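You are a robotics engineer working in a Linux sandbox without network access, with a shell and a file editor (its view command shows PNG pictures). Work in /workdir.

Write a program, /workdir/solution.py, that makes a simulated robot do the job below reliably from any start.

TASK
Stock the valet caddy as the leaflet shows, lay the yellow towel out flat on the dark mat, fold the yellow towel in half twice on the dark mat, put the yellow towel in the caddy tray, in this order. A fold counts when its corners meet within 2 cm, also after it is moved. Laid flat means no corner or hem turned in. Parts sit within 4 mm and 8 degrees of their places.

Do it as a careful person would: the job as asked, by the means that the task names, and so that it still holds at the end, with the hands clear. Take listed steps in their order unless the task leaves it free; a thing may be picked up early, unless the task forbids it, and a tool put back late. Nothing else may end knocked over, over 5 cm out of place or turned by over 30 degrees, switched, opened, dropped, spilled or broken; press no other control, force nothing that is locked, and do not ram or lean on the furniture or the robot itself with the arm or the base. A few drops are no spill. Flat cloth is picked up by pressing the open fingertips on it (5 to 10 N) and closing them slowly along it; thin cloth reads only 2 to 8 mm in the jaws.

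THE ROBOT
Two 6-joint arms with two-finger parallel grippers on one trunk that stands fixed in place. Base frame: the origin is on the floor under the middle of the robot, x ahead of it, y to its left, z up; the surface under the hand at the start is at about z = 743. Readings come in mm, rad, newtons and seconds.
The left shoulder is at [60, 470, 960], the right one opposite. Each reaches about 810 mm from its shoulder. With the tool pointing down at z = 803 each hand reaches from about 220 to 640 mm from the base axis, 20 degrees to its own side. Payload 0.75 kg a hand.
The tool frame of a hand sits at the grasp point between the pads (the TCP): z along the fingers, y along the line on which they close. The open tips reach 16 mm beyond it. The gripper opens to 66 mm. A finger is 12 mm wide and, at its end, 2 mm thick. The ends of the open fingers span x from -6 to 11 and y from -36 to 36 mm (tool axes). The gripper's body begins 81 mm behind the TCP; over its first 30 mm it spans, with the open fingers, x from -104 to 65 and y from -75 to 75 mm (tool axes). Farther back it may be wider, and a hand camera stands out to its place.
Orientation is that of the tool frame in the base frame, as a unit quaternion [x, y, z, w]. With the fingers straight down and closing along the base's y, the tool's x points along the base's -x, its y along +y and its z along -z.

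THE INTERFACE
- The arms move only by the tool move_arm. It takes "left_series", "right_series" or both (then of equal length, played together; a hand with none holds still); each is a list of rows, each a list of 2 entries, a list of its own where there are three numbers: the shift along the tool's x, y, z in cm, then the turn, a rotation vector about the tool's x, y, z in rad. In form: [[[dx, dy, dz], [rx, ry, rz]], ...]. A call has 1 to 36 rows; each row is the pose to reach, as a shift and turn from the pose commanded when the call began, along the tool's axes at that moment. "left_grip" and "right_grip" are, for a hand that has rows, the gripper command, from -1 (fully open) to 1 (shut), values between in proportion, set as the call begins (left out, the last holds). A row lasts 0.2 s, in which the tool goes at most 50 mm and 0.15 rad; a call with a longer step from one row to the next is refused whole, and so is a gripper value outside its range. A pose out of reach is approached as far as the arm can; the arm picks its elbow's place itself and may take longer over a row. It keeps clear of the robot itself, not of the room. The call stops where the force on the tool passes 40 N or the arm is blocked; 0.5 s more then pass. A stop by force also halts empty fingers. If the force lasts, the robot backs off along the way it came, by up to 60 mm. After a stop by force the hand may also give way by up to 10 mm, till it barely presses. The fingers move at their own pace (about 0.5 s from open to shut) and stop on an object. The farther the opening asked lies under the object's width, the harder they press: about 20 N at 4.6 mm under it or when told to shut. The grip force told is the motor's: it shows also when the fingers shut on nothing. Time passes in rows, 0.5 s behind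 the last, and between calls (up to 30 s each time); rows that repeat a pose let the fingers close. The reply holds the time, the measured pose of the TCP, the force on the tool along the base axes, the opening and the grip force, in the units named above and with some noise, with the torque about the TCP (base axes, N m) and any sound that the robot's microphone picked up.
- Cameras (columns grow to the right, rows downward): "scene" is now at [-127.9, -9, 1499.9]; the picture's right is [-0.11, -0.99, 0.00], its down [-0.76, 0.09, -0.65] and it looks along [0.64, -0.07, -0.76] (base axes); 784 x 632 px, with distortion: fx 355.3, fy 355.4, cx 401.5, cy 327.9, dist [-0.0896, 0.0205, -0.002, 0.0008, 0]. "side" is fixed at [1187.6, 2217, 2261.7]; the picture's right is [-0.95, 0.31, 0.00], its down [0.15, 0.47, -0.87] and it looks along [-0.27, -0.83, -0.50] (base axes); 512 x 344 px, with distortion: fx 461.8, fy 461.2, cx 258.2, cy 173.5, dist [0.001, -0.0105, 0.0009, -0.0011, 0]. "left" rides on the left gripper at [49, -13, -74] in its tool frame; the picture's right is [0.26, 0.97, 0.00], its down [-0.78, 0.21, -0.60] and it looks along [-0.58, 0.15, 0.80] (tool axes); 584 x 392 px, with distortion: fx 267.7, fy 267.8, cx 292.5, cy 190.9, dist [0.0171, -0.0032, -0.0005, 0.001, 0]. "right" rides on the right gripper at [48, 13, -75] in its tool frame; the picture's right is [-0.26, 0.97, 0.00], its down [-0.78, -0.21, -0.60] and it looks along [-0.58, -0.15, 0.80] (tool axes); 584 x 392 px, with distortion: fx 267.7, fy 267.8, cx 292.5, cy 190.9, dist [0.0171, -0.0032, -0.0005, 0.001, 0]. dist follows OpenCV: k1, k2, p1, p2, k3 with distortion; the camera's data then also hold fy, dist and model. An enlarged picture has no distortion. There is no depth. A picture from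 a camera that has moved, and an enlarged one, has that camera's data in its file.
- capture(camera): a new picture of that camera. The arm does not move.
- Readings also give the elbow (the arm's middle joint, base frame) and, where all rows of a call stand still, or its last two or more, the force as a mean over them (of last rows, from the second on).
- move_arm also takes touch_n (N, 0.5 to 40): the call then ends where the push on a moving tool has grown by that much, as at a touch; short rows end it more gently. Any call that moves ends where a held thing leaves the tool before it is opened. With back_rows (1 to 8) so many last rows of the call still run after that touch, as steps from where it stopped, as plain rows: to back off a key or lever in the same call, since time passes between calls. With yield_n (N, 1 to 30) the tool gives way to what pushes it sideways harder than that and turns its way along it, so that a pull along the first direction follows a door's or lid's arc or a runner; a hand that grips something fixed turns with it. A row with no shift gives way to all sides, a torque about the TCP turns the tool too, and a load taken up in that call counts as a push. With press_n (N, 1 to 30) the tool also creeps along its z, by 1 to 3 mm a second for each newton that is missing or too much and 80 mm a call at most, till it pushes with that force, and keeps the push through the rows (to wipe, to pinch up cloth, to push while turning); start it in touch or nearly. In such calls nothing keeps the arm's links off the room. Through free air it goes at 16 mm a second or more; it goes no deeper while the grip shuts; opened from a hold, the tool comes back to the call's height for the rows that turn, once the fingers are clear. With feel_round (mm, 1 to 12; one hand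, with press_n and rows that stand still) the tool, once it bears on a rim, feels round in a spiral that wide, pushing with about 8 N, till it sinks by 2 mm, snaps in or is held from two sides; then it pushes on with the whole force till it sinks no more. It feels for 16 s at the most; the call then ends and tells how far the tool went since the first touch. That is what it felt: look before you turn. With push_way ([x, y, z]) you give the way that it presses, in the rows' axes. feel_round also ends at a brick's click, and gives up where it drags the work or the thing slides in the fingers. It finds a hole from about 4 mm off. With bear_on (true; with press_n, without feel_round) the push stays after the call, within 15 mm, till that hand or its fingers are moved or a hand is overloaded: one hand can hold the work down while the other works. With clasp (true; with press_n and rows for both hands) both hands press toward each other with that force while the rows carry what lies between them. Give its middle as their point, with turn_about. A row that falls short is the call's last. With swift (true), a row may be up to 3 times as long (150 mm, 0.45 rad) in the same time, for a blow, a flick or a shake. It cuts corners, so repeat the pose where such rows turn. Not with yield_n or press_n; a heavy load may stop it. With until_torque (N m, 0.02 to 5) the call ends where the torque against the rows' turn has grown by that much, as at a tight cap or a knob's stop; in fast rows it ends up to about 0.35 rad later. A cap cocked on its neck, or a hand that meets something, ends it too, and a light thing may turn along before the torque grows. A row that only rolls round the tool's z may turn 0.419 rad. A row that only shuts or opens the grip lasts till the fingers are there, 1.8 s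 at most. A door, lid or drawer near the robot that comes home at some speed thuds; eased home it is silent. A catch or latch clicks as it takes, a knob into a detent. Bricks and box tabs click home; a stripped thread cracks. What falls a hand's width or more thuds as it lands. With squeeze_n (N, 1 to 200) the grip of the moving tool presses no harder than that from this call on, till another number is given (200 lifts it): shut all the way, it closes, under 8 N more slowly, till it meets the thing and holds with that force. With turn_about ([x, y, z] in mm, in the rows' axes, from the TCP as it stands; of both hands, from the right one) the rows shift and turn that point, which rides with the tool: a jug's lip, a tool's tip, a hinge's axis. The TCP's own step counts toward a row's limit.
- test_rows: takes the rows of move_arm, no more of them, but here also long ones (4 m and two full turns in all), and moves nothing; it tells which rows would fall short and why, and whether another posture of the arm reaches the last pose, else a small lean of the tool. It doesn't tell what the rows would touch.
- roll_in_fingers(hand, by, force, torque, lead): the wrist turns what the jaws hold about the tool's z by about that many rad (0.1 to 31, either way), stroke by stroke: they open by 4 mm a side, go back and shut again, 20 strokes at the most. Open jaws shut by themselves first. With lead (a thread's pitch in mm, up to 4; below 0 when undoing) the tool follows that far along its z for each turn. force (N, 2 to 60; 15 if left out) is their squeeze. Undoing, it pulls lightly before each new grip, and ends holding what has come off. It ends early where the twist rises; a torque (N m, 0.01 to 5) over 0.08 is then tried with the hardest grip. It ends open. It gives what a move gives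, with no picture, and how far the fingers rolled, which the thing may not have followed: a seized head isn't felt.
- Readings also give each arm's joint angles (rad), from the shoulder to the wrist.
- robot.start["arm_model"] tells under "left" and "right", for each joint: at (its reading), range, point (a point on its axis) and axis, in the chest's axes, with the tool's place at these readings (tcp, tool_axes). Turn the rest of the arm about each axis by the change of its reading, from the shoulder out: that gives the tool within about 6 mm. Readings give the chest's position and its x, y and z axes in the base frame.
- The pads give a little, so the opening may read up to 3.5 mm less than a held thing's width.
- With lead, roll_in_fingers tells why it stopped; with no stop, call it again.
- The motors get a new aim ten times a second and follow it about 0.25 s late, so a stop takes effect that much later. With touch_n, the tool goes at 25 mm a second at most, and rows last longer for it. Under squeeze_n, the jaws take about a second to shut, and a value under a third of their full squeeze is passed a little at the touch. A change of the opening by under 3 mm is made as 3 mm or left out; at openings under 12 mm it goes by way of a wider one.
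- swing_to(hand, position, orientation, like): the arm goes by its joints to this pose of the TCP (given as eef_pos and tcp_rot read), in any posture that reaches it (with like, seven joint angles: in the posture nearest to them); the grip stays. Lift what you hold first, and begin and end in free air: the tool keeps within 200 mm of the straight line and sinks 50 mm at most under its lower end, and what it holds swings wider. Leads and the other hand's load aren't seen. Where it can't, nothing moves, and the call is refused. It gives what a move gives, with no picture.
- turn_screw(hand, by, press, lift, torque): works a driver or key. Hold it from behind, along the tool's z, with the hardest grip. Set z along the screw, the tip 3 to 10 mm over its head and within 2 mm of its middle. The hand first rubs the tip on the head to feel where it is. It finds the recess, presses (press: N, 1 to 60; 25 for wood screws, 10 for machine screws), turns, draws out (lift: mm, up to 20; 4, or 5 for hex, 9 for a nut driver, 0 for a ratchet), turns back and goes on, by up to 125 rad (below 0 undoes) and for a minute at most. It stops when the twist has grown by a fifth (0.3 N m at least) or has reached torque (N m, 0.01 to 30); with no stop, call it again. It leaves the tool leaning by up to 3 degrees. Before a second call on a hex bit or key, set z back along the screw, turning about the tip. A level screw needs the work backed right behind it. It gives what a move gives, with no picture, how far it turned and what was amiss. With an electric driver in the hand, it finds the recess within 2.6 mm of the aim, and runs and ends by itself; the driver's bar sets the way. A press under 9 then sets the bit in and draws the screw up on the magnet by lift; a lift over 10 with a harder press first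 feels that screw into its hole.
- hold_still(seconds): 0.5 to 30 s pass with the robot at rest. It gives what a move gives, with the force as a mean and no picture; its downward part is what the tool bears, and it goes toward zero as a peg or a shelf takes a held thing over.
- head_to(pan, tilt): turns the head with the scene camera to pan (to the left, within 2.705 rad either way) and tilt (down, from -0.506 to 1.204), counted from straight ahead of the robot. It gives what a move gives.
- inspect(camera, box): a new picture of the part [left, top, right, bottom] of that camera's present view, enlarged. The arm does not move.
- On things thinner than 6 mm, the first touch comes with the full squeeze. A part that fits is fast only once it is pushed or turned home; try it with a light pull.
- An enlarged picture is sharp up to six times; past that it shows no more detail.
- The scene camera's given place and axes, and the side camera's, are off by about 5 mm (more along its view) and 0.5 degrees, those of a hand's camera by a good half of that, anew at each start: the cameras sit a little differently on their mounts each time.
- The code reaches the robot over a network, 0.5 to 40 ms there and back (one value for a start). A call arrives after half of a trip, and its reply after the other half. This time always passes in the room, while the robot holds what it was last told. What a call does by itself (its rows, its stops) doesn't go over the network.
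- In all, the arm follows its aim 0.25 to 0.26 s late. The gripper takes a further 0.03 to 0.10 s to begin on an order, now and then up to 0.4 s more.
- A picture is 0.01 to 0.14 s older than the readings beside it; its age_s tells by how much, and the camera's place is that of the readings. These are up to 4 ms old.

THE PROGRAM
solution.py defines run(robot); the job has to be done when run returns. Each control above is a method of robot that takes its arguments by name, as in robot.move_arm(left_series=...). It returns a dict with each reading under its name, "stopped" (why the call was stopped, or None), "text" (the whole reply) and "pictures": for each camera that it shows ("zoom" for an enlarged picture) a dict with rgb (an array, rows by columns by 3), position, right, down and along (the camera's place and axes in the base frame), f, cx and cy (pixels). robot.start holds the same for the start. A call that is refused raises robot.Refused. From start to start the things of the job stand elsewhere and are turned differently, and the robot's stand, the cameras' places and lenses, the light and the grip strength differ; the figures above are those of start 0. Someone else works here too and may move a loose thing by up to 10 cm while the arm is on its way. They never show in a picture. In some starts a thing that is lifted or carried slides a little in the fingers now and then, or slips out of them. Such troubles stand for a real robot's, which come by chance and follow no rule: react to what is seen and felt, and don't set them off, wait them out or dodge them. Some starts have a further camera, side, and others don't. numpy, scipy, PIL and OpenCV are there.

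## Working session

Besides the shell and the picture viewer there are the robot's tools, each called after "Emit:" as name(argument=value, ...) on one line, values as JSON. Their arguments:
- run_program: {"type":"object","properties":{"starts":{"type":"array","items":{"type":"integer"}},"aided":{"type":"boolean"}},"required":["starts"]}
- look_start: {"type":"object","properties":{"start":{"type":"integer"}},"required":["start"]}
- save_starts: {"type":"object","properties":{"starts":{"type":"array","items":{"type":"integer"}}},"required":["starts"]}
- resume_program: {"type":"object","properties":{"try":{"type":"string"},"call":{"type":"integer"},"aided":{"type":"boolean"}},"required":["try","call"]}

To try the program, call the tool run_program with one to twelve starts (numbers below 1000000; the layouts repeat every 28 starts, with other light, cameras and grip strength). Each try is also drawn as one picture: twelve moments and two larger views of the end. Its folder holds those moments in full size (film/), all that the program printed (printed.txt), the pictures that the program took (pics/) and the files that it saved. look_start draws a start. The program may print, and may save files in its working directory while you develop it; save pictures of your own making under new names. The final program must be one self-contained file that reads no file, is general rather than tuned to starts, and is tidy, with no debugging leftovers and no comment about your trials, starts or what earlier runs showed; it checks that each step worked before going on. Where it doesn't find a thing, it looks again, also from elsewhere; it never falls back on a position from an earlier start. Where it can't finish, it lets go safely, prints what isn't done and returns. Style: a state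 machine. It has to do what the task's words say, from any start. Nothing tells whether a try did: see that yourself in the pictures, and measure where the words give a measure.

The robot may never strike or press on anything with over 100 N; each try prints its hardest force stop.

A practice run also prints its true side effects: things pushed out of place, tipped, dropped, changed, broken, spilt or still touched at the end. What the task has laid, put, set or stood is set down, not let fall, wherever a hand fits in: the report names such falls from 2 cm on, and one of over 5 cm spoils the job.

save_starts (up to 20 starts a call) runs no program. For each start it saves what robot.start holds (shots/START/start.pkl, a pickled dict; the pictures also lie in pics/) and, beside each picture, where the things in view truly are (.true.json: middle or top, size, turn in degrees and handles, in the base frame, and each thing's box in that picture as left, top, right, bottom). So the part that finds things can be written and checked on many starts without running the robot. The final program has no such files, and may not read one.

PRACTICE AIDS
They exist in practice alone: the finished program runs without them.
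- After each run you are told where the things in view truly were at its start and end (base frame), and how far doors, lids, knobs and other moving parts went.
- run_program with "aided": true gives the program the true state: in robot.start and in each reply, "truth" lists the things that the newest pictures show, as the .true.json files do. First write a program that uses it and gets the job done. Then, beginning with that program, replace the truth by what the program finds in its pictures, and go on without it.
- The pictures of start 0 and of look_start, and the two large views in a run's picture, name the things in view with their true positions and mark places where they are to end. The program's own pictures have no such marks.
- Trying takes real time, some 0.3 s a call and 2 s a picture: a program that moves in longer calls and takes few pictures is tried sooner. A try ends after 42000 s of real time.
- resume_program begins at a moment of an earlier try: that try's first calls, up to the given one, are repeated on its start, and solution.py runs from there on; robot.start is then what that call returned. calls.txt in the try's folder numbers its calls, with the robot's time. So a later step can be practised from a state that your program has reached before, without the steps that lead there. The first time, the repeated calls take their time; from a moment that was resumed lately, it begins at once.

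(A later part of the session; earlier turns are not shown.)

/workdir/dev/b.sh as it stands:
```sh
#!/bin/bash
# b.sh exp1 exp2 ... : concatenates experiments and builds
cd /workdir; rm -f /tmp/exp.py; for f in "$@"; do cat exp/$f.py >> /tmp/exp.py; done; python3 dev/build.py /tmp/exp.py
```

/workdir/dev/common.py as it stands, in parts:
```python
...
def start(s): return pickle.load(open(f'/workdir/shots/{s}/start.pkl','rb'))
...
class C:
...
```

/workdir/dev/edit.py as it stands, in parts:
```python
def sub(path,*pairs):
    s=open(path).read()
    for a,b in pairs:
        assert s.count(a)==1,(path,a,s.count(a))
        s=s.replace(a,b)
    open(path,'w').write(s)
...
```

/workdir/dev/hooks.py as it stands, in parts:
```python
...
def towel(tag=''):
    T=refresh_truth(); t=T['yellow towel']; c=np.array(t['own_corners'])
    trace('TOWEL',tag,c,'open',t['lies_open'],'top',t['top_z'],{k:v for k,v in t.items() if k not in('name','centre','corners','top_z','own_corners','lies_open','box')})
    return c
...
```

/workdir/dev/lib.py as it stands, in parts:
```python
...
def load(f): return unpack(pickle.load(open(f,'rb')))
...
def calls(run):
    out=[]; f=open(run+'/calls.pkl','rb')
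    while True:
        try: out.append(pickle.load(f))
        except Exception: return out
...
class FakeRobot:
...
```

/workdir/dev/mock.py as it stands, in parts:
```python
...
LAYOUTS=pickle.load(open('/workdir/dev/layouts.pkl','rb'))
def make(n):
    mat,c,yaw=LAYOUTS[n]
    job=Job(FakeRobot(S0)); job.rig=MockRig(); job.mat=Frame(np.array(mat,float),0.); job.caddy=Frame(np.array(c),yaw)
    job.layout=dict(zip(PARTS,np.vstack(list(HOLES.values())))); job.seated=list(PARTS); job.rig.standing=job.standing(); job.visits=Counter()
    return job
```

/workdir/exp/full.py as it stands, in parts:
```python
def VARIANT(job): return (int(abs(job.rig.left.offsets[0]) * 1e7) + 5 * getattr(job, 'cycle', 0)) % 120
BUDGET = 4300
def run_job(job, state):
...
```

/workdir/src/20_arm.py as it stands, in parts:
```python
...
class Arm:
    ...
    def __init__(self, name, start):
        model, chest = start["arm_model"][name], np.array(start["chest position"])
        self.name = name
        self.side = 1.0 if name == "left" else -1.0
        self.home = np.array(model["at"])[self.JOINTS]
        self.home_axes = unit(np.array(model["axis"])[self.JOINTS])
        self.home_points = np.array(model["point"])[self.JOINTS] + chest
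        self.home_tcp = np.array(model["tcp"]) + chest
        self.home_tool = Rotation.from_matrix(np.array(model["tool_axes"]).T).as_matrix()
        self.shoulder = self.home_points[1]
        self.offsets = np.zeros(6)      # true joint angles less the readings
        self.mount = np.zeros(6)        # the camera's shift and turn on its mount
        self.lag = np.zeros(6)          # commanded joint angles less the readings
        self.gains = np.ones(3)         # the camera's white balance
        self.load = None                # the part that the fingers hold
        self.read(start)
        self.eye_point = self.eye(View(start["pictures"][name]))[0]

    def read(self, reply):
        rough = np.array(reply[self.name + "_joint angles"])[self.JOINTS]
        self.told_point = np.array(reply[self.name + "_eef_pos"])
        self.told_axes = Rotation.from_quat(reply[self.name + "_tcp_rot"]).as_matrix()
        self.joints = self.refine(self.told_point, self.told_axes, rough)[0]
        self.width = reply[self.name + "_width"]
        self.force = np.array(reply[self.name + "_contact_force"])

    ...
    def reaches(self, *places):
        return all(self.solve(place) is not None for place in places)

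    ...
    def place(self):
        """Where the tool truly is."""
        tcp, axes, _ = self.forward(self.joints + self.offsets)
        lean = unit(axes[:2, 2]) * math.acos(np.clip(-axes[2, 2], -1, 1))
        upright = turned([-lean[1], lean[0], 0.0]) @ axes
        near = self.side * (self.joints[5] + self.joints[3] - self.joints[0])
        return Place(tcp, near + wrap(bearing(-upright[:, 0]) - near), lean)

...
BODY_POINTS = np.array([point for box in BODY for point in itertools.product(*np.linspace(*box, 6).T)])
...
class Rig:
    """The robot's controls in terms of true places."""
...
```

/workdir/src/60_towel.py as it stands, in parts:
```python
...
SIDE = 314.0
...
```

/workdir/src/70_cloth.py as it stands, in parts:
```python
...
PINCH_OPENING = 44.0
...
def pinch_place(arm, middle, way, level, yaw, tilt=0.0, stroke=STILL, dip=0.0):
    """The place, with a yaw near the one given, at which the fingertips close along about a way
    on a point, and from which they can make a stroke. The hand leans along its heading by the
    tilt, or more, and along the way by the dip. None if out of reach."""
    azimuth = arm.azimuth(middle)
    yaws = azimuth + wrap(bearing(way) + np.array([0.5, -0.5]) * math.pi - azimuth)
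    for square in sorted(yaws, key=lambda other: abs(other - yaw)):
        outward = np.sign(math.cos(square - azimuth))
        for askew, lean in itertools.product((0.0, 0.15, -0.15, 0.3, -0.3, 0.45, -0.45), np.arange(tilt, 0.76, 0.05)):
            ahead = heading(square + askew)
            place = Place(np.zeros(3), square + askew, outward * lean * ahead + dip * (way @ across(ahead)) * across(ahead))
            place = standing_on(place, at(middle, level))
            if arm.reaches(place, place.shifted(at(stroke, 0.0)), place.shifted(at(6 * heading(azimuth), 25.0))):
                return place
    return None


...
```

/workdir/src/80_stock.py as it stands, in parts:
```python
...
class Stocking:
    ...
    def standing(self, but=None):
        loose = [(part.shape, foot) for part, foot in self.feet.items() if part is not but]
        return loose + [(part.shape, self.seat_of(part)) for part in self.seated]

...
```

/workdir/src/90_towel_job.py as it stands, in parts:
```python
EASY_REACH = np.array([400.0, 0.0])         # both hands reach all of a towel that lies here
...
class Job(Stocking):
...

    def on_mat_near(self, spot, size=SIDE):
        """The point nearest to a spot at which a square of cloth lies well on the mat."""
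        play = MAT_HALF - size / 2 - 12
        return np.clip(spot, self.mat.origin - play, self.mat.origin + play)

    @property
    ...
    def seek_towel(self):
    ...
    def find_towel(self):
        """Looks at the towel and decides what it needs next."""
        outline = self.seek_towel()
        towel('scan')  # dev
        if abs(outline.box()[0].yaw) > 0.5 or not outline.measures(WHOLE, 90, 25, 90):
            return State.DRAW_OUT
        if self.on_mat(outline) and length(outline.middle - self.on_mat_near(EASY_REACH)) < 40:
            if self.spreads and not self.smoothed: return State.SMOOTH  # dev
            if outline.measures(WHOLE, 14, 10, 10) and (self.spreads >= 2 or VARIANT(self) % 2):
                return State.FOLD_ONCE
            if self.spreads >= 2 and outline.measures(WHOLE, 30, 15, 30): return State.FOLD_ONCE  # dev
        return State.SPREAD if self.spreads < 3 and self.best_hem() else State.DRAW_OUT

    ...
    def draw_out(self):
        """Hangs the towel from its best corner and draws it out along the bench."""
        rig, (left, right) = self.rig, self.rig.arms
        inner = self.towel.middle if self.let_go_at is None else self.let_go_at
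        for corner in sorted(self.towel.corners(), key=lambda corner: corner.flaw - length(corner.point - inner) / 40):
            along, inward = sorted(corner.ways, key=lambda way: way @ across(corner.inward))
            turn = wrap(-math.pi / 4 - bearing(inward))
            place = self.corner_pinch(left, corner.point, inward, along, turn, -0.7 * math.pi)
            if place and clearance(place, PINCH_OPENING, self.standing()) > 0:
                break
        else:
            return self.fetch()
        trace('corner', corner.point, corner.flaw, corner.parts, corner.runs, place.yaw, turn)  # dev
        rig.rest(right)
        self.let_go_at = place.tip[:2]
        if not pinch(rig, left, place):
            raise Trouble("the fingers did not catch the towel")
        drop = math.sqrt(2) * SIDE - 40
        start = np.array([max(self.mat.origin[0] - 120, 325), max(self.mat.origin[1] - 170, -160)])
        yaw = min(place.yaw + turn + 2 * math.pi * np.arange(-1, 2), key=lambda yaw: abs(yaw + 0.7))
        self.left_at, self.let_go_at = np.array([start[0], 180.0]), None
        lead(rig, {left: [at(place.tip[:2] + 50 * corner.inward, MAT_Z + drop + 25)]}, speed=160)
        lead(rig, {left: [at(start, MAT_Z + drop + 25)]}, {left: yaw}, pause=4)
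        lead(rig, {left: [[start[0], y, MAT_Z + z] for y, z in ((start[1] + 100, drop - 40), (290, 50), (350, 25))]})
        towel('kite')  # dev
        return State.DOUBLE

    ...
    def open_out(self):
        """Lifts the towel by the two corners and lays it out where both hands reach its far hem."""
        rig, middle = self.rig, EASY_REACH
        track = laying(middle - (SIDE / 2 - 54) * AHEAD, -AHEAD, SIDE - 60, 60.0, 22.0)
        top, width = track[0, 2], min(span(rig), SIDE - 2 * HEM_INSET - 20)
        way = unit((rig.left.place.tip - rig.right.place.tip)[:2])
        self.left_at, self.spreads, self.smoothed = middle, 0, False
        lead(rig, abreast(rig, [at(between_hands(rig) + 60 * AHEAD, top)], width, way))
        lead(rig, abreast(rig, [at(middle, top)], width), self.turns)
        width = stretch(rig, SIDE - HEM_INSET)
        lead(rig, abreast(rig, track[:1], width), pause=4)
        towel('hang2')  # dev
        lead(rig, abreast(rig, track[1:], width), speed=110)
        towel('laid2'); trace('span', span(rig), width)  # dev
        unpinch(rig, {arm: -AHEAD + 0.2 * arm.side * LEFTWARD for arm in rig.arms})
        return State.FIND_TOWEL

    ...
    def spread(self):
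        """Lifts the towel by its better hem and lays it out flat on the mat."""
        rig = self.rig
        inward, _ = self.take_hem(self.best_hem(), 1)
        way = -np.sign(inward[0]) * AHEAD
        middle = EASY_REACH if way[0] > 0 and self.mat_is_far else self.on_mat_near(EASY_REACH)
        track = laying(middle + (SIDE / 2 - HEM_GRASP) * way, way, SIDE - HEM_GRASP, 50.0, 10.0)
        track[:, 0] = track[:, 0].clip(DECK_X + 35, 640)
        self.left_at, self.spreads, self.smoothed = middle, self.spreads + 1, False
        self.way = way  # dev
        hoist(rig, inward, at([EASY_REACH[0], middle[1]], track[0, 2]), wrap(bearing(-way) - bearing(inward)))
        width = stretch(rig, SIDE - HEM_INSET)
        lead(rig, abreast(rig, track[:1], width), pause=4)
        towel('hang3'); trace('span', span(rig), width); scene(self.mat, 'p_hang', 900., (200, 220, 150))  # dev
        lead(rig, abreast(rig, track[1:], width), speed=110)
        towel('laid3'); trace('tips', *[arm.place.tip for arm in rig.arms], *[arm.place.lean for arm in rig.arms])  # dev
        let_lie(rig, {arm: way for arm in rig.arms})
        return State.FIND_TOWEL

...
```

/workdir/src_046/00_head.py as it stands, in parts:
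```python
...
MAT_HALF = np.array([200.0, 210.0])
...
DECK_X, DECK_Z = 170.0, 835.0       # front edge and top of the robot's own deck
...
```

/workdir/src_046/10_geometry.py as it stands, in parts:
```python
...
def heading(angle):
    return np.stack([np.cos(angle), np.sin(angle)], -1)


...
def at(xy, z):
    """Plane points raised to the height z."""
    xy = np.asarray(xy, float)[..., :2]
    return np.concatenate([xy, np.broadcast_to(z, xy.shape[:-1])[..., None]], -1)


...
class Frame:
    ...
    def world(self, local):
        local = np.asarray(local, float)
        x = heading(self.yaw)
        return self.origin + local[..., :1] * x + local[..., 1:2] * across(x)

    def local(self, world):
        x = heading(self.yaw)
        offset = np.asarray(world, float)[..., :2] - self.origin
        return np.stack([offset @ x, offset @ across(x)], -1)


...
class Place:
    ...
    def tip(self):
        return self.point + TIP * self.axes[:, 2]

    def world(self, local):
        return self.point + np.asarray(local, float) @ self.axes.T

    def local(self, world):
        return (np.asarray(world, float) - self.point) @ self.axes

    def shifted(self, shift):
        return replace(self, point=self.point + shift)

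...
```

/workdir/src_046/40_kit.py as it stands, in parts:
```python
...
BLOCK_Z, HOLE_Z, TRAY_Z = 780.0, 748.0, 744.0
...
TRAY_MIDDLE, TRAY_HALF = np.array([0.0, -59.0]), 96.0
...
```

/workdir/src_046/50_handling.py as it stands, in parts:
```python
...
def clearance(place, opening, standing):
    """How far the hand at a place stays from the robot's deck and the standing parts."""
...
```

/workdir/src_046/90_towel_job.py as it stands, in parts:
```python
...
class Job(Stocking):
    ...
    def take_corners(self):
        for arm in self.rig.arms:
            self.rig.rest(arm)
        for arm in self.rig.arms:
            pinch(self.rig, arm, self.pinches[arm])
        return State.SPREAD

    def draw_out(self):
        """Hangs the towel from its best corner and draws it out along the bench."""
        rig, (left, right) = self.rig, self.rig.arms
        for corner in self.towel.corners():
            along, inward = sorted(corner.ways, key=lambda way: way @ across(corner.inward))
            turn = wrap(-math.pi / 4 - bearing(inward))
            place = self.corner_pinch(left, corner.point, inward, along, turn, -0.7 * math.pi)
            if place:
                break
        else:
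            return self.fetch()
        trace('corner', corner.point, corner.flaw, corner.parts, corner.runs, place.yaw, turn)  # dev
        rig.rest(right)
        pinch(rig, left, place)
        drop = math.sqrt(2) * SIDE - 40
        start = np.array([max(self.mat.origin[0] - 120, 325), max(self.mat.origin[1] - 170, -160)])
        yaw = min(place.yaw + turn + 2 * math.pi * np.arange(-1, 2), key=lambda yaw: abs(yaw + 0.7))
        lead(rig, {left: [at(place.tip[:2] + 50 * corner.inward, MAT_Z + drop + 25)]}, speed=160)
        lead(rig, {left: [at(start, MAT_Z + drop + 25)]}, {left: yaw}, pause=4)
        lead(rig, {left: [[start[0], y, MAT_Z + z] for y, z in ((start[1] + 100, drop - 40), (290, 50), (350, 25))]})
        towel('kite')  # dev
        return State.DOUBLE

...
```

```bash
cd /workdir/dev && cat > t1.py <<'E'
from mock import *
for n in range(28):
    job=make(n)
    print(n,LAYOUTS[n][0],round(job.caddy.yaw,2),'tray',job.mat.local(job.caddy.world(TRAY_MIDDLE)).round(),[job.mat.local(f).round().astype(int).tolist() for s,f in job.standing()])
print([(s.radius,s.height,s.top_radius,s.cap) for s,f in job.standing()],HOLE_Z,BLOCK_Z)
E
python3 t1.py; sed -n 1,75p ../src/50_handling.py; sed -n 1,70p ../src/40_kit.py
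```

```text
0 [485.0, -110.0] 0.47 tray [  26. -475.] [[-119, -340], [-58, -309], [2, -278], [-100, -397], [-54, -373], [-9, -350], [37, -327]]
1 [435.0, -60.0] 0.7 tray [  42. -507.] [[-129, -409], [-77, -365], [-25, -321], [-98, -459], [-59, -427], [-20, -394], [19, -361]]
2 [485.0, -110.0] -0.02 tray [  12. -485.] [[-53, -298], [15, -300], [83, -301], [-62, -357], [-11, -358], [40, -359], [91, -360]]
3 [385.0, -10.0] -1.68 tray [ -56. -403.] [[136, -355], [129, -422], [122, -490], [78, -340], [73, -391], [67, -441], [62, -492]]
4 [435.0, -110.0] -0.82 tray [ -58. -494.] [[31, -318], [78, -368], [124, -417], [-18, -352], [17, -389], [52, -427], [87, -464]]
5 [485.0, -160.0] -0.54 tray [  16. -474.] [[53, -280], [111, -315], [169, -350], [15, -326], [59, -352], [103, -378], [146, -405]]
6 [435.0, 40.0] -1.2 tray [ -23. -460.] [[126, -330], [150, -394], [174, -457], [68, -343], [86, -391], [104, -439], [122, -486]]
7 [485.0, -110.0] -1.45 tray [ -53. -376.] [[123, -286], [132, -354], [140, -421], [64, -285], [70, -335], [76, -386], [82, -437]]
8 [435.0, -60.0] 0.28 tray [  -1. -481.] [[-117, -321], [-52, -302], [13, -284], [-109, -380], [-60, -366], [-11, -352], [38, -338]]
9 [435.0, 40.0] -0.98 tray [ -10. -446.] [[106, -286], [144, -342], [182, -399], [52, -312], [81, -354], [109, -396], [138, -439]]
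10 [435.0, -60.0] -2.95 tray [  56. -361.] [[158, -530], [91, -543], [24, -556], [155, -471], [105, -480], [55, -490], [5, -500]]
11 [435.0, 40.0] 0.03 tray [ -13. -523.] [[-87, -340], [-19, -338], [49, -335], [-94, -399], [-43, -397], [8, -396], [59, -394]]
12 [435.0, -60.0] -0.68 tray [ -70. -459.] [[-6, -272], [47, -315], [99, -357], [-50, -312], [-10, -344], [29, -377], [69, -409]]
13 [435.0, -60.0] 0.1 tray [ -79. -481.] [[-166, -303], [-98, -296], [-31, -289], [-168, -363], [-117, -358], [-67, -352], [-16, -347]]
14 [435.0, -60.0] -1.27 tray [ -77. -417.] [[80, -298], [100, -363], [120, -428], [21, -307], [36, -356], [51, -405], [66, -453]]
15 [435.0, -60.0] 1.19 tray [  60. -426.] [[-138, -420], [-112, -357], [-87, -294], [-86, -450], [-67, -402], [-48, -355], [-29, -308]]
16 [435.0, 40.0] 0.12 tray [ -31. -494.] [[-121, -318], [-53, -309], [14, -301], [-122, -377], [-72, -371], [-21, -365], [30, -359]]
17 [435.0, -60.0] -1.75 tray [ -40. -410.] [[154, -375], [143, -442], [131, -509], [98, -356], [89, -407], [80, -457], [71, -507]]
18 [435.0, -110.0] 0.28 tray [ -14. -456.] [[-130, -296], [-65, -277], [0, -259], [-122, -355], [-73, -341], [-24, -327], [25, -313]]
19 [435.0, -10.0] 1.54 tray [  18. -399.] [[-170, -461], [-167, -393], [-165, -325], [-111, -471], [-109, -420], [-108, -369], [-106, -318]]
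20 [485.0, -110.0] -1.68 tray [-102. -341.] [[90, -293], [83, -360], [76, -428], [32, -278], [27, -329], [21, -379], [16, -430]]
21 [435.0, -60.0] -1.52 tray [ -77. -394.] [[105, -316], [108, -384], [112, -452], [45, -311], [48, -362], [51, -413], [53, -464]]
22 [385.0, 40.0] 1.68 tray [  42. -415.] [[-136, -502], [-143, -434], [-150, -367], [-76, -504], [-81, -453], [-87, -403], [-92, -352]]
23 [435.0, 40.0] 0.35 tray [  61. -480.] [[-66, -329], [-2, -306], [62, -283], [-54, -388], [-6, -370], [42, -353], [90, -335]]
24 [485.0, -110.0] -1.26 tray [ -70. -426.] [[85, -304], [106, -369], [127, -434], [27, -314], [42, -363], [58, -411], [74, -460]]
25 [435.0, 40.0] -0.21 tray [  66. -463.] [[38, -267], [104, -281], [171, -295], [17, -323], [67, -334], [117, -344], [167, -355]]
26 [435.0, 40.0] 2.88 tray [  53. -341.] [[71, -538], [5, -520], [-60, -503], [94, -483], [45, -470], [-4, -457], [-53, -443]]
27 [435.0, -110.0] 0.45 tray [  92. -492.] [[-51, -355], [11, -325], [72, -295], [-32, -412], [13, -390], [59, -367], [105, -345]]
[(21.0, 120.0, 12.3, 16.0), (21.0, 120.0, 12.3, 16.0), (21.0, 120.0, 12.3, 16.0), (12.0, 85.0, 12.0, 0.0), (12.0, 85.0, 12.0, 0.0), (12.0, 85.0, 12.0, 0.0), (12.0, 85.0, 12.0, 0.0)] 748.0 780.0
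# ---------------------------------------------------------------- handling the parts

HOVER_Z = 905.0     # the open fingers clear the bottles


def hand_points(opening):
    """Points on the fingers, the camera and the gripper's body, in the tool's axes."""
    points = []
    for (z0, xs0, ys0), (z1, xs1, ys1) in zip(FINGER_SECTIONS, FINGER_SECTIONS[1:]):
        for share in np.linspace(0, 1, 5):
            xs, ys = (np.add(a, share * np.subtract(b, a)) for a, b in ((xs0, xs1), (ys0, ys1)))
            points += [[x, side * (opening / 2 + y), z0 + share * (z1 - z0)] for side in (1, -1)
                       for x in np.linspace(*xs, 3) for y in np.linspace(*ys, 3)]
    points += [[x, y, -62] for x in (35, 55, 75) for y in (-35, 0, 35)]
    points += [[x, y, -81] for x in np.linspace(-104, 65, 9) for y in np.linspace(-75, 75, 7)]
    return np.array(points)


def clearance(place, opening, standing):
    """How far the hand at a place stays from the robot's deck and the standing parts."""
    points = place.world(hand_points(opening))
    gaps = [np.maximum(points[:, 0] - DECK_X, points[:, 2] - DECK_Z) - 10]
    for shape, foot in standing:
        apart, above = length(points[:, :2] - foot[:2]), points[:, 2] - foot[2]
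        gaps += [np.maximum(apart - shape.radius, above - shape.height + shape.cap),
                 np.maximum(apart - shape.top_radius, above - shape.height)]
    return np.min(gaps)


@dataclass
class Load:
    """How an upright part sits in the fingers: its foot in the tool's axes, and how far the
    tool leans along its heading."""
    part: Part
    foot: np.ndarray
    pitch: float

    @classmethod
    def planned(cls, part, pitch):
        return cls(part, part.shape.grip * np.array([math.sin(pitch), 0.0, math.cos(pitch)]), pitch)

    @property
    def shape(self):
        return self.part.shape

    @property
    def axis(self):
        return -np.array([math.sin(self.pitch), 0.0, math.cos(self.pitch)])

    @property
    def opening(self):
        return 2 * self.shape.radius + 11

    def place(self, foot, yaw):
        """The tool's place with the part upright on this foot."""
        place = Place(np.zeros(3), yaw, self.pitch * heading(yaw))
        return place.shifted(foot - place.world(self.foot))


def ranked_grips(arm, loads, foot, standing):
    """Pairs of load and tool place for a part standing on this foot, the best first."""
    found = []
    for load, roll in itertools.product(loads, np.arange(-2.6, 2.61, 0.13)):
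        place = load.place(foot, arm.azimuth(foot) + roll)
        gap = clearance(place, load.opening, standing)
        found.append((min(gap, 8) + 0.3 * min(gap, 25) - 20 * abs(load.pitch) - 0.7 * abs(roll), load, place))
    spare = at(10 * heading(arm.azimuth(foot)), 50.0)
    for _, load, place in sorted(found, key=lambda entry: -entry[0]):
        if arm.reaches(place, place.shifted(spare)):
            yield load, place


def best_grip(rig, arm, loads, foot, standing):
    for load, place in itertools.islice(ranked_grips(arm, loads, foot, standing), 60):
        if foot[0] > DECK_X + 90 or rig.allows(arm, place.shifted([-4.0, 0.0, 0.0])):
# ---------------------------------------------------------------- seeing the kit

@dataclass(frozen=True)
class Shape:
    """A turned part: its size, and the height above its foot at which it is gripped."""
    height: float
    radius: float
    top_radius: float
    shoulder: float
    cap: float
    grip: float


BOTTLE = Shape(height=120.0, radius=21.0, top_radius=12.3, shoulder=88.0, cap=16.0, grip=66.0)
STICK = Shape(height=85.0, radius=12.0, top_radius=12.0, shoulder=85.0, cap=0.0, grip=65.0)


@dataclass(frozen=True)
class Part:
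    name: str
    shape: Shape
    colour: str


PARTS = [Part("glass cleaner bottle", BOTTLE, "blue"), Part("wax bottle", BOTTLE, "orange"),
         Part("wheel cleaner bottle", BOTTLE, "red"), Part("touch-up paint stick", STICK, "black"),
         Part("lacquer stick", STICK, "white"), Part("door seal stick", STICK, "green"),
         Part("lock oil stick", STICK, "purple")]
# Hue and its tolerance in degrees, and the least saturation.
HUES = {"red": (0, 11, 0.5), "orange": (22, 10, 0.55), "yellow": (47, 14, 0.36), "green": (127, 28, 0.25),
        "teal": (188, 14, 0.25), "blue": (220, 14, 0.5), "purple": (270, 22, 0.22)}

# The caddy in its own frame: a block with holes, and the tray toward -y.
BLOCK_Z, HOLE_Z, TRAY_Z = 780.0, 748.0, 744.0
BLOCK = np.array([[-102.0, 42.0], [102.0, 42.0], [102.0, 161.0], [-102.0, 161.0]])
TRAY_MIDDLE, TRAY_HALF = np.array([0.0, -59.0]), 96.0
HOLES = {BOTTLE: np.array([[x, 126.5] for x in (-68.0, 0.0, 68.0)]),
         STICK: np.array([[x, 67.5] for x in (-76.5, -25.5, 25.5, 76.5)])}
HOLE_PLAY = 2.0


def ramp(value, low, high):
    return np.clip((value - low) / (high - low), 0, 1)


def likeness(rgb, colour):
    """How much each pixel looks like a colour, from 0 to 1."""
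    hue, saturation, value = cv2.split(cv2.cvtColor(blurred(rgb, 0.8) / 255, cv2.COLOR_RGB2HSV))
    light = np.percentile(value, 85)
    if colour == "white":
        return ramp(saturation, 0.13, 0.07) * ramp(value, 0.85 * light, 1.12 * light)
    if colour == "black":
        around = cv2.morphologyEx(value, cv2.MORPH_CLOSE, np.ones((45, 45)))
        return ramp(value / (around + 0.02), 0.8, 0.55) * ramp(saturation * value, 0.1, 0.06)
    middle, tolerance, least = HUES[colour]
    return (ramp(np.abs((hue - middle + 180) % 360 - 180), 1.2 * tolerance, 0.8 * tolerance)
            * ramp(saturation, 0.85 * least, 1.15 * least) * ramp(value, 0.08, 0.16))


def plan_grid(low, high, step):
    """Points on the bench, indexed by x and then by y."""
    return np.dstack(np.meshgrid(*(np.arange(a, b, step) for a, b in zip(low, high)), indexing="ij"))


def ring(radius, count=32):
    """A circle as short edge segments."""
    angles = np.linspace(0, 2 * math.pi, count, endpoint=False)
    return radius * heading(angles[:, None] + [0.0, 0.02])
```

```bash
cd /workdir/dev && sed -n 75,238p ../src/50_handling.py; cat edit.py
```

```text
        if foot[0] > DECK_X + 90 or rig.allows(arm, place.shifted([-4.0, 0.0, 0.0])):
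            trace('  grip gap', clearance(place, load.opening, standing), 'pitch', load.pitch, 'roll', place.yaw - arm.azimuth(foot))  # dev
            return load, place
    raise Trouble(f"the {arm.name} hand does not reach {np.round(foot)}")


def grips(part):
    return [Load.planned(part, pitch) for pitch in (0.0, 0.12, -0.12, 0.25, -0.25, 0.4, -0.4)]


def measure_held(view, tool, load, play):
    """The load as the hand's picture shows it, however far it has slid along its axis and
    within some play across it; None if the part's edges do not show."""
    def changed(values, slide):
        foot = load.foot - (slide + values[3]) * load.axis + [values[0], values[2], 0.0]
        return replace(load, foot=foot, pitch=load.pitch + (values[0] - values[1]) / load.shape.height)

    def edges(moved):
        return part_edges(load.shape, tool.world(moved.foot), tool.axes @ moved.axis, view.origin)

    spans = [play, 2.5, play / 3, 3.5]
    fits = [(*fit_edges(view, lambda values: edges(changed(values, slide)), spans, load.part.colour), slide)
            for slide in (0, 6, -6, 12, 18, 24, 30, 36)]
    values, contrast, slide = max(fits, key=lambda fit: fit[1] * (1 - 0.005 * abs(fit[2])))
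    trace('  held', values, slide, contrast)  # dev
    return replace(changed(values, slide), pitch=load.pitch) if contrast > 0.2 else None


def felt_load(arm):
    """The load as the fingers' opening tells it: as it was, slid down to its cap, or gone."""
    load, shape = arm.load, arm.load.shape
    if abs(arm.width - 2 * shape.radius) < 7:
        return load
    if abs(arm.width - 2 * shape.top_radius) < 6:
        slide = max(shape.height - shape.cap + load.foot @ load.axis, 0.0)
        return replace(load, foot=load.foot - slide * load.axis)
    return None


def feel_load(arm):
    arm.load = felt_load(arm)
    if arm.load is None:
        raise Trouble("a part is not in the fingers")


def check_load(rig, arm, play=1.2):
    """Makes sure that the part is still in the fingers, and takes in how it sits there."""
    feel_load(arm)
    view = rig.look(arm)
    keep('held', view, tool=arm.place, load=(arm.load.foot, arm.load.pitch, arm.load.shape.height), part=arm.load.part.name)  # dev
    arm.load = measure_held(view, arm.place, arm.load, play) or arm.load
    return view


def pick_up(rig, arm, part, foot, loads, standing):
    """Takes an upright part, after a close look for it, and lifts it a little."""
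    for _ in range(3):
        load, place = best_grip(rig, arm, loads, foot, standing)
        hover = arm.within_reach(place.at_height(HOVER_Z))
        rig.travel(arm, hover, height=HOVER_Z + 30, opening=load.opening, pause=2)
        view = rig.look(arm)
        xy, sure = find_parts([view], [part], foot[:2] - 110, foot[:2] + 110)[part]
        keep('hover', view, part=part.name, foot=foot)  # dev
        seen = measure_standing(view, part, at(xy, foot[2])) if sure > 0.35 else None
        trace(part.colour, 'seen', sure, xy - foot[:2], None if seen is None else seen - foot)  # dev
        if seen is None:
            break
        moved, foot = length(seen - foot), seen
        if moved < 15:
            return grasp(rig, arm, load, foot, place.yaw)
    raise Trouble(f"the {part.name} is not where it was")


def grasp(rig, arm, load, foot, yaw):
    place = load.place(foot, yaw)
    above = place.at_height(foot[2] + load.shape.height + TIP + 10)
    rig.go({arm: above}, speed=80, pause=3)
    rig.settle(arm, above, within=2.0)
    if rig.move({arm: place}, touch_n=14, pause=2) and arm.place.point[2] > place.point[2] + 8:
        rig.go({arm: above}, speed=80)
        raise Trouble("the fingers met something on the way down")
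    rig.settle(arm, place, within=2.0, tries=2)
    rig.stay([arm], 3, opening=0.0)
    up = UP @ arm.place.axes
    arm.load = Load(load.part, arm.place.local(foot) * [1, 0, 1], math.atan2(-up[0], -up[2]))
    trace('  shut', arm.width, arm.place.local(foot), up * 1000)  # dev
    rig.move({arm: arm.load.place(foot + 25 * UP, yaw)}, speed=80, pause=1)
    check_load(rig, arm, play=4.0)


def carry(rig, arm, foot, yaw, standing, lowest=BENCH_Z + 25):
    """Brings the held part's foot to a point, as low as the standing parts allow."""
    load, here = arm.load, arm.place
    start = here.world(load.foot)
    shares = np.linspace(0, 1, 40)
    track = start + shares[:, None] * (foot - start)
    level = max(lowest, start[2], foot[2])
    for level in np.arange(level, BENCH_Z + 165, 15):
        places = [load.place(at(point, level), here.yaw + share * (yaw - here.yaw))
                  for point, share in zip(track, shares)]
        if (all(clearance(place, arm.width, standing) > 25 for place in places)
                and np.all(track[:, 0] > DECK_X + load.shape.radius + 20)
                and all(level > other[2] + shape.height + 22
                        or length(track[:, :2] - other[:2]).min() > shape.radius + load.shape.radius + 25
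                        for shape, other in standing)):
            break
    path = [arm.within_reach(load.place(at(start, level), here.yaw)),
            arm.within_reach(load.place(at(foot, level), yaw)), load.place(foot, yaw)]
    trace('  carry at', level)  # dev
    for goal, speed in zip(path, (100, 180, 80)):
        goal = goal.shifted(goal.axes @ (load.foot - arm.load.foot))
        if length(goal.point - arm.place.point) > 6:
            stopped = rig.move({arm: goal}, speed=speed, pause=2)
            feel_load(arm)
            if stopped:
                raise Trouble(f"a carry ended early: {stopped}")


def release(rig, arm):
    """Opens a little and draws the fingers straight up off the part."""
    load, arm.load = arm.load, None
    rig.stay([arm], 3, opening=load.opening - 2)
    here = arm.place
    rise = here.world(load.foot)[2] + load.shape.height + TIP + 15 - here.point[2]
    rig.go({arm: here.shifted(0.4 * rise * UP)}, speed=50)
    rig.go({arm: arm.within_reach(here.shifted(rise * UP))}, speed=100)
    rig.go({arm: arm.within_reach(here.at_height(HOVER_Z + 30))})


def set_down(rig, arm, spot, standing):
    """Stands the held part on a spot and lets go; returns its foot."""
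    yaw = best_grip(rig, arm, [arm.load], spot, standing)[1].yaw
    carry(rig, arm, spot + 30 * UP, yaw, standing)
    check_load(rig, arm)
    rig.go({arm: arm.load.place(spot + 10 * UP, yaw)}, speed=50, pause=1)
    for _ in range(3):
        rig.move({arm: arm.load.place(spot - 3 * UP, yaw)}, touch_n=12, pause=2)
        foot = arm.place.world(arm.load.foot)
        trace('  set', foot - spot, arm.force)  # dev
        if foot[2] < spot[2] + 3:
            break
    release(rig, arm)
    return at(foot, spot[2])


def sink_into(rig, arm, hole, yaw):
    """Lowers the held part into a hole; tells whether it went in and down to the bottom."""
    load, rim = arm.load, at(hole, BLOCK_Z)
    for height in (12, 6):
        rig.go({arm: load.place(rim + height * UP, yaw)}, speed=40, pause=3)
    rig.settle(arm, load.place(rim + 6 * UP, yaw), load.foot, within=0.8, tries=4)
    here = arm.place
    stopped = rig.move({arm: here.shifted(rim - 9 * UP - here.world(load.foot))}, touch_n=14, pause=2)
    trace('  enter', bool(stopped), arm.place.world(load.foot) - rim, arm.force)  # dev
    if arm.place.world(load.foot)[2] > BLOCK_Z - 4.5:
        return False
    for _ in range(3):
        stopped = rig.move({arm: load.place(at(hole, HOLE_Z), yaw)}, touch_n=14, pause=2)
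        trace('  sink', bool(stopped), arm.place.world(load.foot) - rim, arm.force)  # dev
        if arm.place.world(load.foot)[2] < HOLE_Z + 6:
            break
    return arm.place.world(load.foot)[2] < HOLE_Z + 14


def sub(path,*pairs):
    s=open(path).read()
    for a,b in pairs:
        assert s.count(a)==1,(path,a,s.count(a))
        s=s.replace(a,b)
    open(path,'w').write(s)
def between(path,first,last,text):
    s=open(path).read(); a=s.index(first); b=s.index(last,a) if last else len(s)
    open(path,'w').write(s[:a]+text+s[b:])
```

```bash
cd /workdir/dev && python3 - <<'E'
from edit import *
sub('/workdir/src/20_arm.py',("        self.load = None                # the part that the fingers hold\n","        self.load = None                # the part that the fingers hold\n        self.obstacles = []             # the parts that stand by while it handles the towel\n"))
sub('/workdir/src/70_cloth.py',("""            if arm.reaches(place, place.shifted(at(stroke, 0.0)), place.shifted(at(6 * heading(azimuth), 25.0))):
                return place
""","""            ends = [place, place.shifted(at(stroke, 0.0))]
            if (arm.reaches(*ends, place.shifted(at(6 * heading(azimuth), 25.0)))
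                    and all(clearance(end, PINCH_OPENING, arm.obstacles) > 5 for end in ends)):
                return place
"""))
sub('/workdir/src/90_towel_job.py',
("""    def on_mat_near(self, spot, size=SIDE):
        \"\"\"The point nearest to a spot at which a square of cloth lies well on the mat.\"\"\"
        play = MAT_HALF - size / 2 - 12
        return np.clip(spot, self.mat.origin - play, self.mat.origin + play)
""","""    def free_near(self, spot, size=SIDE):
        \"\"\"The point nearest to a spot at which a hand fits between a square of cloth and the stocked caddy.\"\"\"
        return np.array([spot[0], max([spot[1]] + [foot[1] + size / 2 + 118 for _, foot in self.standing()])])

    def on_mat_near(self, spot, size=SIDE):
        \"\"\"The like, for a square that is to lie wholly on the mat.\"\"\"
        play = MAT_HALF - size / 2 - 12
        return np.clip(self.free_near(spot, size), self.mat.origin - play, self.mat.origin + play)
"""),
("""        outline = self.seek_towel()
        towel('scan')""","""        for arm in self.rig.arms:
            arm.obstacles = self.standing()
        outline = self.seek_towel()
        towel('scan')"""),
("            if place and clearance(place, PINCH_OPENING, self.standing()) > 0:\n","            if place:\n"),
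("rig, middle = self.rig, EASY_REACH\n","rig, middle = self.rig, self.free_near(EASY_REACH)\n"),
("middle = EASY_REACH if way[0] > 0 and self.mat_is_far else self.on_mat_near(EASY_REACH)","middle = (self.free_near if way[0] > 0 and self.mat_is_far else self.on_mat_near)(EASY_REACH)"))
E
time (echo 8 9 12 13 15 16 18 23 25 19 | xargs -n1 -P2 python3 dry2.py)
```

```text
8 [435.0, -60.0] 8 ok 18 1.15
9 [435.0, 40.0] 0 ok 18 1.05
     ('parts', 'SPREAD') (7, ('right', [533.0, -107.0, 761.0], 1.57, [-0.03, 0.55]))
     ('parts', 'SMOOTH') (10, ('right', [542.0, -109.0, 762.0], 0.79, [0.13, 0.08]))
12 [435.0, -60.0] 0 ok 18 1.15
13 [435.0, -60.0] 4 ok 18 1.15
     ('parts', 'FOLD_ONCE') (8, ('right', [327.0, -213.0, 751.0], -0.79, [0.04, -0.1]))
15 [435.0, -60.0] 0 ok 18 1.15
     ('parts', 'FOLD_ONCE') (8, ('right', [343.0, -218.0, 761.0], -1.27, [0.0, -0.0]))
16 [435.0, 40.0] 4 ok 18 1.05
     ('parts', 'SPREAD') (14, ('right', [529.0, -136.0, 759.0], 1.57, [-0.04, 0.3]))
     ('parts', 'FOLD_ONCE') (-1, ('right', [253.0, -122.0, 750.0], -1.12, [-0.12, 0.33]))
18 [435.0, -110.0] 0 ok 18 1.15
23 [435.0, 40.0] 8 ok 18 1.05
     ('parts', 'SPREAD') (14, ('right', [525.0, -126.0, 799.0], 1.11, [0.03, 0.13]))
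19 [435.0, -10.0] 4 ok 18 1.15
     ('parts', 'FOLD_ONCE') (2, ('right', [252.0, -136.0, 768.0], -1.27, [-0.13, 0.54]))
25 [435.0, 40.0] 4 ok 18 1.05
real	1m37.784s
user	3m2.296s
sys	0m9.742s
```

```bash
cd /workdir && grep -l "robot's body" runs/04*/log.txt; for f in $(grep -l "robot's body" runs/04[46]*/log.txt); do echo $f; grep -B4 -m1 "robot's body" $f | cut -c1-160; done; grep -h "scooped" runs/046*/log.txt | sed 's/.*scooped \[//' | cut -d' ' -f1 | sort -n | head -12 | tr '\n' ' '; grep -n "EASY\|FOLD.*_X\|DECK_X" src_046/90_towel_job.py
```

```text
runs/040_start19/log.txt
runs/040_start25/log.txt
runs/042_start16/log.txt
runs/044_start1/log.txt
runs/044_start16/log.txt
runs/044_start22/log.txt
runs/044_start25/log.txt
runs/044_start26/log.txt
runs/045_start1/log.txt
runs/046_start18/log.txt
runs/046_start6/log.txt
runs/044_start1/log.txt
[522 843s 2303r]   stretch 281.19 6.48
[523 844s 2310r]   stretch 283.31 8.49
[525 850s 2349r] TOWEL hangf1 [[261.0,55.0,784.0],[561.0,43.0,802.0],[582.0,15.0,772.0],[276.0,34.0,756.0]] open 0.10 top 926.00 {}
[525 850s 2349r] 276.43 277.31
[526 855s 2389r]    ! move_arm left hand out of reach, approached as far as the arm can: row 20 (row 20: the arm would meet the robot's body; short by 9.0 mm an
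runs/044_start16/log.txt
[383 607s 974r] SAVED job
[387 612s 1027r] tip [219.2,-27.6] 384.44 [0.24,0.97] [[[404.9,71.4],0.82,[107.2,141.7]]]
[390 619s 1089r]   down [-0.4,-0.9,19.6] [-1.72,-1.15]
[391 620s 1098r]   down [0.7,0.1,10.3] [0.27,-3.46]
[392 621s 1104r]    ! move_arm right hand out of reach, approached as far as the arm can: row 1 (row 1: the arm would meet the robot's body; short by 7.0 mm and
runs/044_start22/log.txt
[680 1124s 3586r]   stretch 277.13 7.87
[681 1125s 3589r]   stretch 279.76 9.89
[683 1131s 3611r] TOWEL hangf1 [[566.0,50.0,787.0],[547.0,90.0,772.0],[248.0,94.0,768.0],[255.0,70.0,769.0]] open 0.10 top 924.00 {}
[683 1131s 3611r] 272.79 273.76
[684 1136s 3628r]    ! move_arm left hand out of reach, approached as far as the arm can: row 20 (row 20: the arm would meet the robot's body; short by 6.0 mm a
runs/044_start25/log.txt
[457 724s 1501r] == TAKE_CORNERS
[457 724s 1501r] SAVED job
[460 733s 1509r]   down [1.8,-3.0,21.5] [-1.86,3.03]
[461 734s 1513r]   down [0.3,-0.8,10.2] [-2.9,0.98]
[462 735s 1514r]    ! move_arm left hand out of reach, approached as far as the arm can: row 1 (row 1: the arm would meet the robot's body; short by 6.0 mm and 
runs/044_start26/log.txt
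[376 605s 984r] tip [219.1,-21.0] 380.40 [0.17,0.99] [[[219.8,-23.9],2.56,[202.9,43.1]]]
[379 612s 1017r]   down [0.6,-0.5,20.4] [-2.64,-1.05]
[380 613s 1023r]   down [-0.4,-0.6,9.7] [-2.76,-3.06]
[381 614s 1029r]   down [-0.9,-0.2,5.9] [-4.58,-0.87]
[382 615s 1033r]    ! move_arm right hand out of reach, approached as far as the arm can: row 1 (row 1: the arm would meet the robot's body; short by 0.0 mm and
runs/046_start18/log.txt
[562 910s 1535r]   down [-0.2,0.9,7.9] [-1.88,2.13]
[563 911s 1539r]   down [1.09,-0.76,3.54] [-1.75,0.02]
[564 913s 1548r]   pressed [482.1,72.0,746.3] [-5.0,5.5,8.1]
[565 915s 1556r]   pressed [482.5,71.7,746.3] [-5.4,5.4,8.5]
[566 916s 1561r]    ! move_arm left hand out of reach, approached as far as the arm can: row 3 (row 3: the arm would meet the robot's body; short by 1.0 mm and 
runs/046_start6/log.txt
[471 741s 939r] SAVED job
[475 747s 959r] tip [198.2,7.7] 358.23 [0.23,0.97] [[[195.8,6.3],2.36,[114.3,41.1]]]
[478 753s 981r]   down [-1.1,-0.3,18.9] [-1.79,-0.34]
[479 754s 985r]   down [-0.9,-0.7,9.7] [-4.7,-8.0]
[480 755s 988r]    ! move_arm right hand out of reach, approached as far as the arm can: row 1 (row 1: the arm would meet the robot's body; short by 4.0 mm and 
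[455.0,60.0,763.0],[471.0,-217.0,744.0],[462.0,-218.0,752.0],[453.0,64.0,765.0]] [483.0,202.0,753.0],[458.0,-111.0,745.0],[460.0,-87.0,765.0],[444.0,184.0,763.0]] [489.0,80.0,749.0],[478.0,-231.0,754.0],[478.0,-223.0,765.0],[480.0,62.0,760.0]] [503.0,89.0,744.0],[505.0,-225.0,744.0],[499.0,-224.0,750.0],[494.0,66.0,771.0]] [586.0,95.0,751.0],[599.0,-208.0,744.0],[316.0,-222.0,756.0],[308.0,82.0,753.0]] [605.0,210.0,757.0],[603.0,-102.0,745.0],[310.0,-80.0,746.0],[326.0,212.0,754.0]] [615.0,82.0,746.0],[601.0,-227.0,754.0],[317.0,-224.0,744.0],[322.0,90.0,762.0]] [622.0,63.0,744.0],[574.0,-244.0,744.0],[313.0,-229.0,762.0],[325.0,71.0,753.0]] 1:EASY_REACH = np.array([400.0, 0.0])         # both hands reach all of a towel that lies here
127:        end = np.array([DECK_X + drop + 125, max(self.mat.origin[1] + 55, -90)])
352:        track = np.array([at(EASY_REACH + [100, 0], TRAVEL_Z + 60), at(EASY_REACH - [90, 0], MAT_Z + 15)])
353:        self.left_at = EASY_REACH
```

```bash
cd /workdir/dev && cat > t1.py <<'E'
from lib import *
import glob
rows=[]
for d in sorted(glob.glob('/workdir/runs/04[0-6]_start*')):
    n=int(d.split('start')[1]); C=calls(d[len('/workdir/'):]) if 0 else None
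    f=open(d+'/calls.pkl','rb'); C=[]
    while True:
        try: C.append(pickle.load(f))
        except Exception: break
    try: S=start(n); J=pickle.load(open(d+'/job.pkl','rb'))
    except Exception: continue
    rig=Rig(FakeRobot(S))
    for a,j in zip(rig.arms,J['arms']): a.offsets=j['offsets']
    last=-9
    for k,name,kw,r in C:
        if name!='move_arm' or k<330: continue
        for a in rig.arms:
            if a.name+'_series' not in kw: continue
            e=r[a.name+'_eef_pos']
            bad=any(a.name+' hand' in l and "robot's body" in l for l in r['text'].split('\n'))
            if (e[0]<265 and e[2]<800 and 'press_n' in kw) or bad:
                if k-last<4 and not bad: last=k; continue
                if bad and rows and rows[-1][1] and k-last<3: last=k; continue
                last=k
                a.read(r); p=a.place
                P=p.world(BODY_POINTS); g=np.maximum(P[:,0]-DECK_X,P[:,2]-DECK_Z).min()
                Q=a.told_point+BODY_POINTS@a.told_axes.T; g2=np.maximum(Q[:,0]-DECK_X,Q[:,2]-DECK_Z).min()
                rows.append((round(clearance(p,40,[])),bad,d[-11:],k,a.name,p.tip.round().tolist(),round(p.yaw,2),p.lean.round(2).tolist(),round(g),round(g2)))
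for r in sorted(rows): print(*r)
E
python3 t1.py
```

```text
-19 True 044_start26 382 right [221.0, -5.0, 747.0] -0.17 [-0.0, -0.0] -9 -10
-18 True /046_start6 480 right [223.0, 59.0, 749.0] -0.24 [-0.0, -0.01] -7 -14
-17 True 044_start16 392 right [224.0, -10.0, 750.0] -0.24 [0.0, 0.0] -7 -11
-14 True 040_start25 412 right [242.0, 70.0, 748.0] 0.01 [0.0, 0.0] 6 2
-12 False /046_start3 661 right [244.0, 42.0, 745.0] -0.02 [0.0, 0.0] 8 10
-9 True /044_start1 526 left [268.0, -165.0, 756.0] -0.01 [0.31, -0.49] 4 -4
-9 True 044_start22 684 left [263.0, -130.0, 755.0] -0.01 [0.24, -0.25] 5 2
-6 False 046_start12 389 right [256.0, 29.0, 746.0] -0.59 [-0.0, 0.0] 9 5
-3 True 044_start25 474 right [237.0, -148.0, 752.0] 1.47 [-0.0, 0.0] 14 9
-1 False 044_start25 516 right [258.0, 7.0, 746.0] -0.12 [-0.0, -0.0] 20 17
0 False /044_start4 498 right [257.0, -200.0, 745.0] 1.6 [-0.0, -0.01] 12 16
0 False 044_start16 452 left [258.0, 138.0, 744.0] -1.61 [-0.0, 0.0] 13 16
1 False 044_start26 458 right [258.0, 25.0, 746.0] 0.07 [0.0, 0.01] 21 18
1 True 040_start19 494 right [251.0, -133.0, 750.0] 1.41 [0.0, 0.0] 11 7
3 False 040_start21 514 right [259.0, -144.0, 746.0] 1.58 [0.01, 0.01] 14 15
3 True 044_start26 518 left [229.0, 155.0, 804.0] -1.88 [0.01, -0.0] 47 46
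3 True 044_start26 530 left [232.0, 158.0, 802.0] -1.9 [0.02, -0.0] 48 47
4 False /044_start4 489 left [260.0, 70.0, 744.0] -1.57 [0.0, -0.01] 14 16
4 True 044_start25 598 right [242.0, -141.0, 751.0] 1.6 [-0.01, -0.0] 14 8
4 True 044_start25 632 left [258.0, 142.0, 752.0] -1.45 [0.0, 0.0] 14 8
5 False 040_start14 727 right [261.0, -145.0, 745.0] 1.58 [0.01, -0.0] 16 15
5 True 044_start25 462 left [256.0, 107.0, 753.0] -1.57 [-0.0, -0.0] 15 9
6 False 040_start14 719 left [265.0, 144.0, 745.0] -1.61 [-0.0, -0.0] 19 14
6 True 044_start25 586 left [256.0, 117.0, 754.0] -1.3 [-0.01, 0.0] 16 9
7 True 044_start26 416 right [209.0, -3.0, 775.0] -0.1 [0.0, 0.0] 18 17
9 False 040_start15 515 left [264.0, 147.0, 745.0] -1.56 [-0.0, -0.01] 19 16
9 False 040_start15 523 right [266.0, -147.0, 745.0] 1.55 [0.0, 0.0] 20 19
227 True 046_start18 566 left [484.0, 59.0, 746.0] -0.04 [0.01, -0.01] 247 241
```

```bash
cd /workdir/dev && python3 - <<'E'
from edit import *
sub('/workdir/src/70_cloth.py',("""    for square in sorted(yaws""","""    leans = sorted(np.arange(tilt or -0.35, 0.76, 0.05), key=abs)
    for square in sorted(yaws"""),("0.45, -0.45), np.arange(tilt, 0.76, 0.05)):","0.45, -0.45), leans):"),
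("""            if (arm.reaches(*ends, place.shifted(at(6 * heading(azimuth), 25.0)))
                    and all(clearance(end, PINCH_OPENING, arm.obstacles) > 5 for end in ends)):""",
"""            if (all(clearance(end, PINCH_OPENING, arm.obstacles) > 7 for end in ends)
                    and arm.reaches(*ends, place.shifted(at(6 * heading(azimuth), 25.0)))):"""))
sub('/workdir/src/90_towel_job.py',("np.array([400.0, 0.0]) ","np.array([420.0, 0.0]) "))
E
time (echo 0 5 3 22 8 9 12 13 15 16 23 25 19 20 | xargs -n1 -P2 python3 dry2.py)
```

```text
5 [485.0, -160.0] 8 ok 18 1.25
0 [485.0, -110.0] 0 ok 18 1.25
3 [385.0, -10.0] 0 ok 18 1.15
22 [385.0, 40.0] 4 ok 18 1.05
     ('parts', 'FOLD_ONCE') (3, ('right', [287.0, -133.0, 751.0], -1.42, [-0.04, 0.5]))
9 [435.0, 40.0] 0 ok 18 1.05
8 [435.0, -60.0] 8 ok 18 1.15
12 [435.0, -60.0] 0 ok 18 1.15
     ('parts', 'FOLD_ONCE') (11, ('right', [347.0, -197.0, 766.0], -1.57, [0.0, 0.0]))
13 [435.0, -60.0] 4 ok 18 1.15
     ('parts', 'FOLD_ONCE') (11, ('right', [330.0, -214.0, 761.0], -1.57, [0.0, -0.0]))
16 [435.0, 40.0] 4 ok 18 1.05
15 [435.0, -60.0] 0 ok 18 1.15
     ('parts', 'FOLD_ONCE') (7, ('right', [327.0, -224.0, 751.0], -0.79, [0.08, -0.13]))
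25 [435.0, 40.0] 4 ok 18 1.05
23 [435.0, 40.0] 8 ok 18 1.05
19 [435.0, -10.0] 4 ok 18 1.15
20 [485.0, -110.0] 8 ok 18 1.25
real	2m26.655s
user	4m28.765s
sys	0m17.311s
```

```bash
cd /workdir/dev && python3 - <<'E'
from edit import *
sub('/workdir/src/90_towel_job.py',("play = MAT_HALF - size / 2 - 12","play = MAT_HALF - size / 2 - [9, 12]"),("np.array([420.0, 0.0]) ","np.array([424.0, 0.0]) "))
E
(echo 22 6 | xargs -n1 -P2 python3 dry2.py); for o in "-8,15" "12,-20"; do (echo 22 9 0 19 | OFF=$o xargs -n1 -P2 python3 dry2.py); done; cd ..; dev/b.sh full; python3 -c "import ast;ast.parse(open('solution.py').read())"
```

```text
22 [385.0, 40.0] 4 ok 18 1.05
6 [435.0, 40.0] 0 ok 18 1.05
9 [435.0, 40.0] 0 ok 18 1.05
22 [385.0, 40.0] 4 ok 18 1.05
     ('parts', 'FOLD_ONCE') (13, ('right', [260.0, -121.0, 751.0], -1.27, [-0.12, 0.49]))
19 [435.0, -10.0] 4 FOLD_AGAIN Trouble('the right hand does not reach the towel') [('fold_again', 336), ('fold', 264), ('take_hem', 204), ('scoop', 97)]
0 [485.0, -110.0] 0 ok 24 1.25
22 [385.0, 40.0] 4 ok 24 1.05
9 [435.0, 40.0] 0 ok 18 1.05
19 [435.0, -10.0] 4 ok 18 1.15
     ('parts', 'FOLD_ONCE') (-2, ('right', [345.0, -212.0, 752.0], -1.57, [0.0, -0.0]))
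0 [485.0, -110.0] 0 ok 18 1.25
```

```bash
cd /workdir/dev && python3 - <<'E'
from edit import *
sub('/workdir/src/70_cloth.py',("0.45, -0.45), leans):","0.45, -0.45, 0.6, -0.6), leans):"))
sub('/workdir/exp/full.py',("BUDGET = 4300","BUDGET = 2700"))
E
cd ..; dev/b.sh full; grep -c . solution.py; ls runs | tail -2
```

```text
2056
046_start6
046_start9
```

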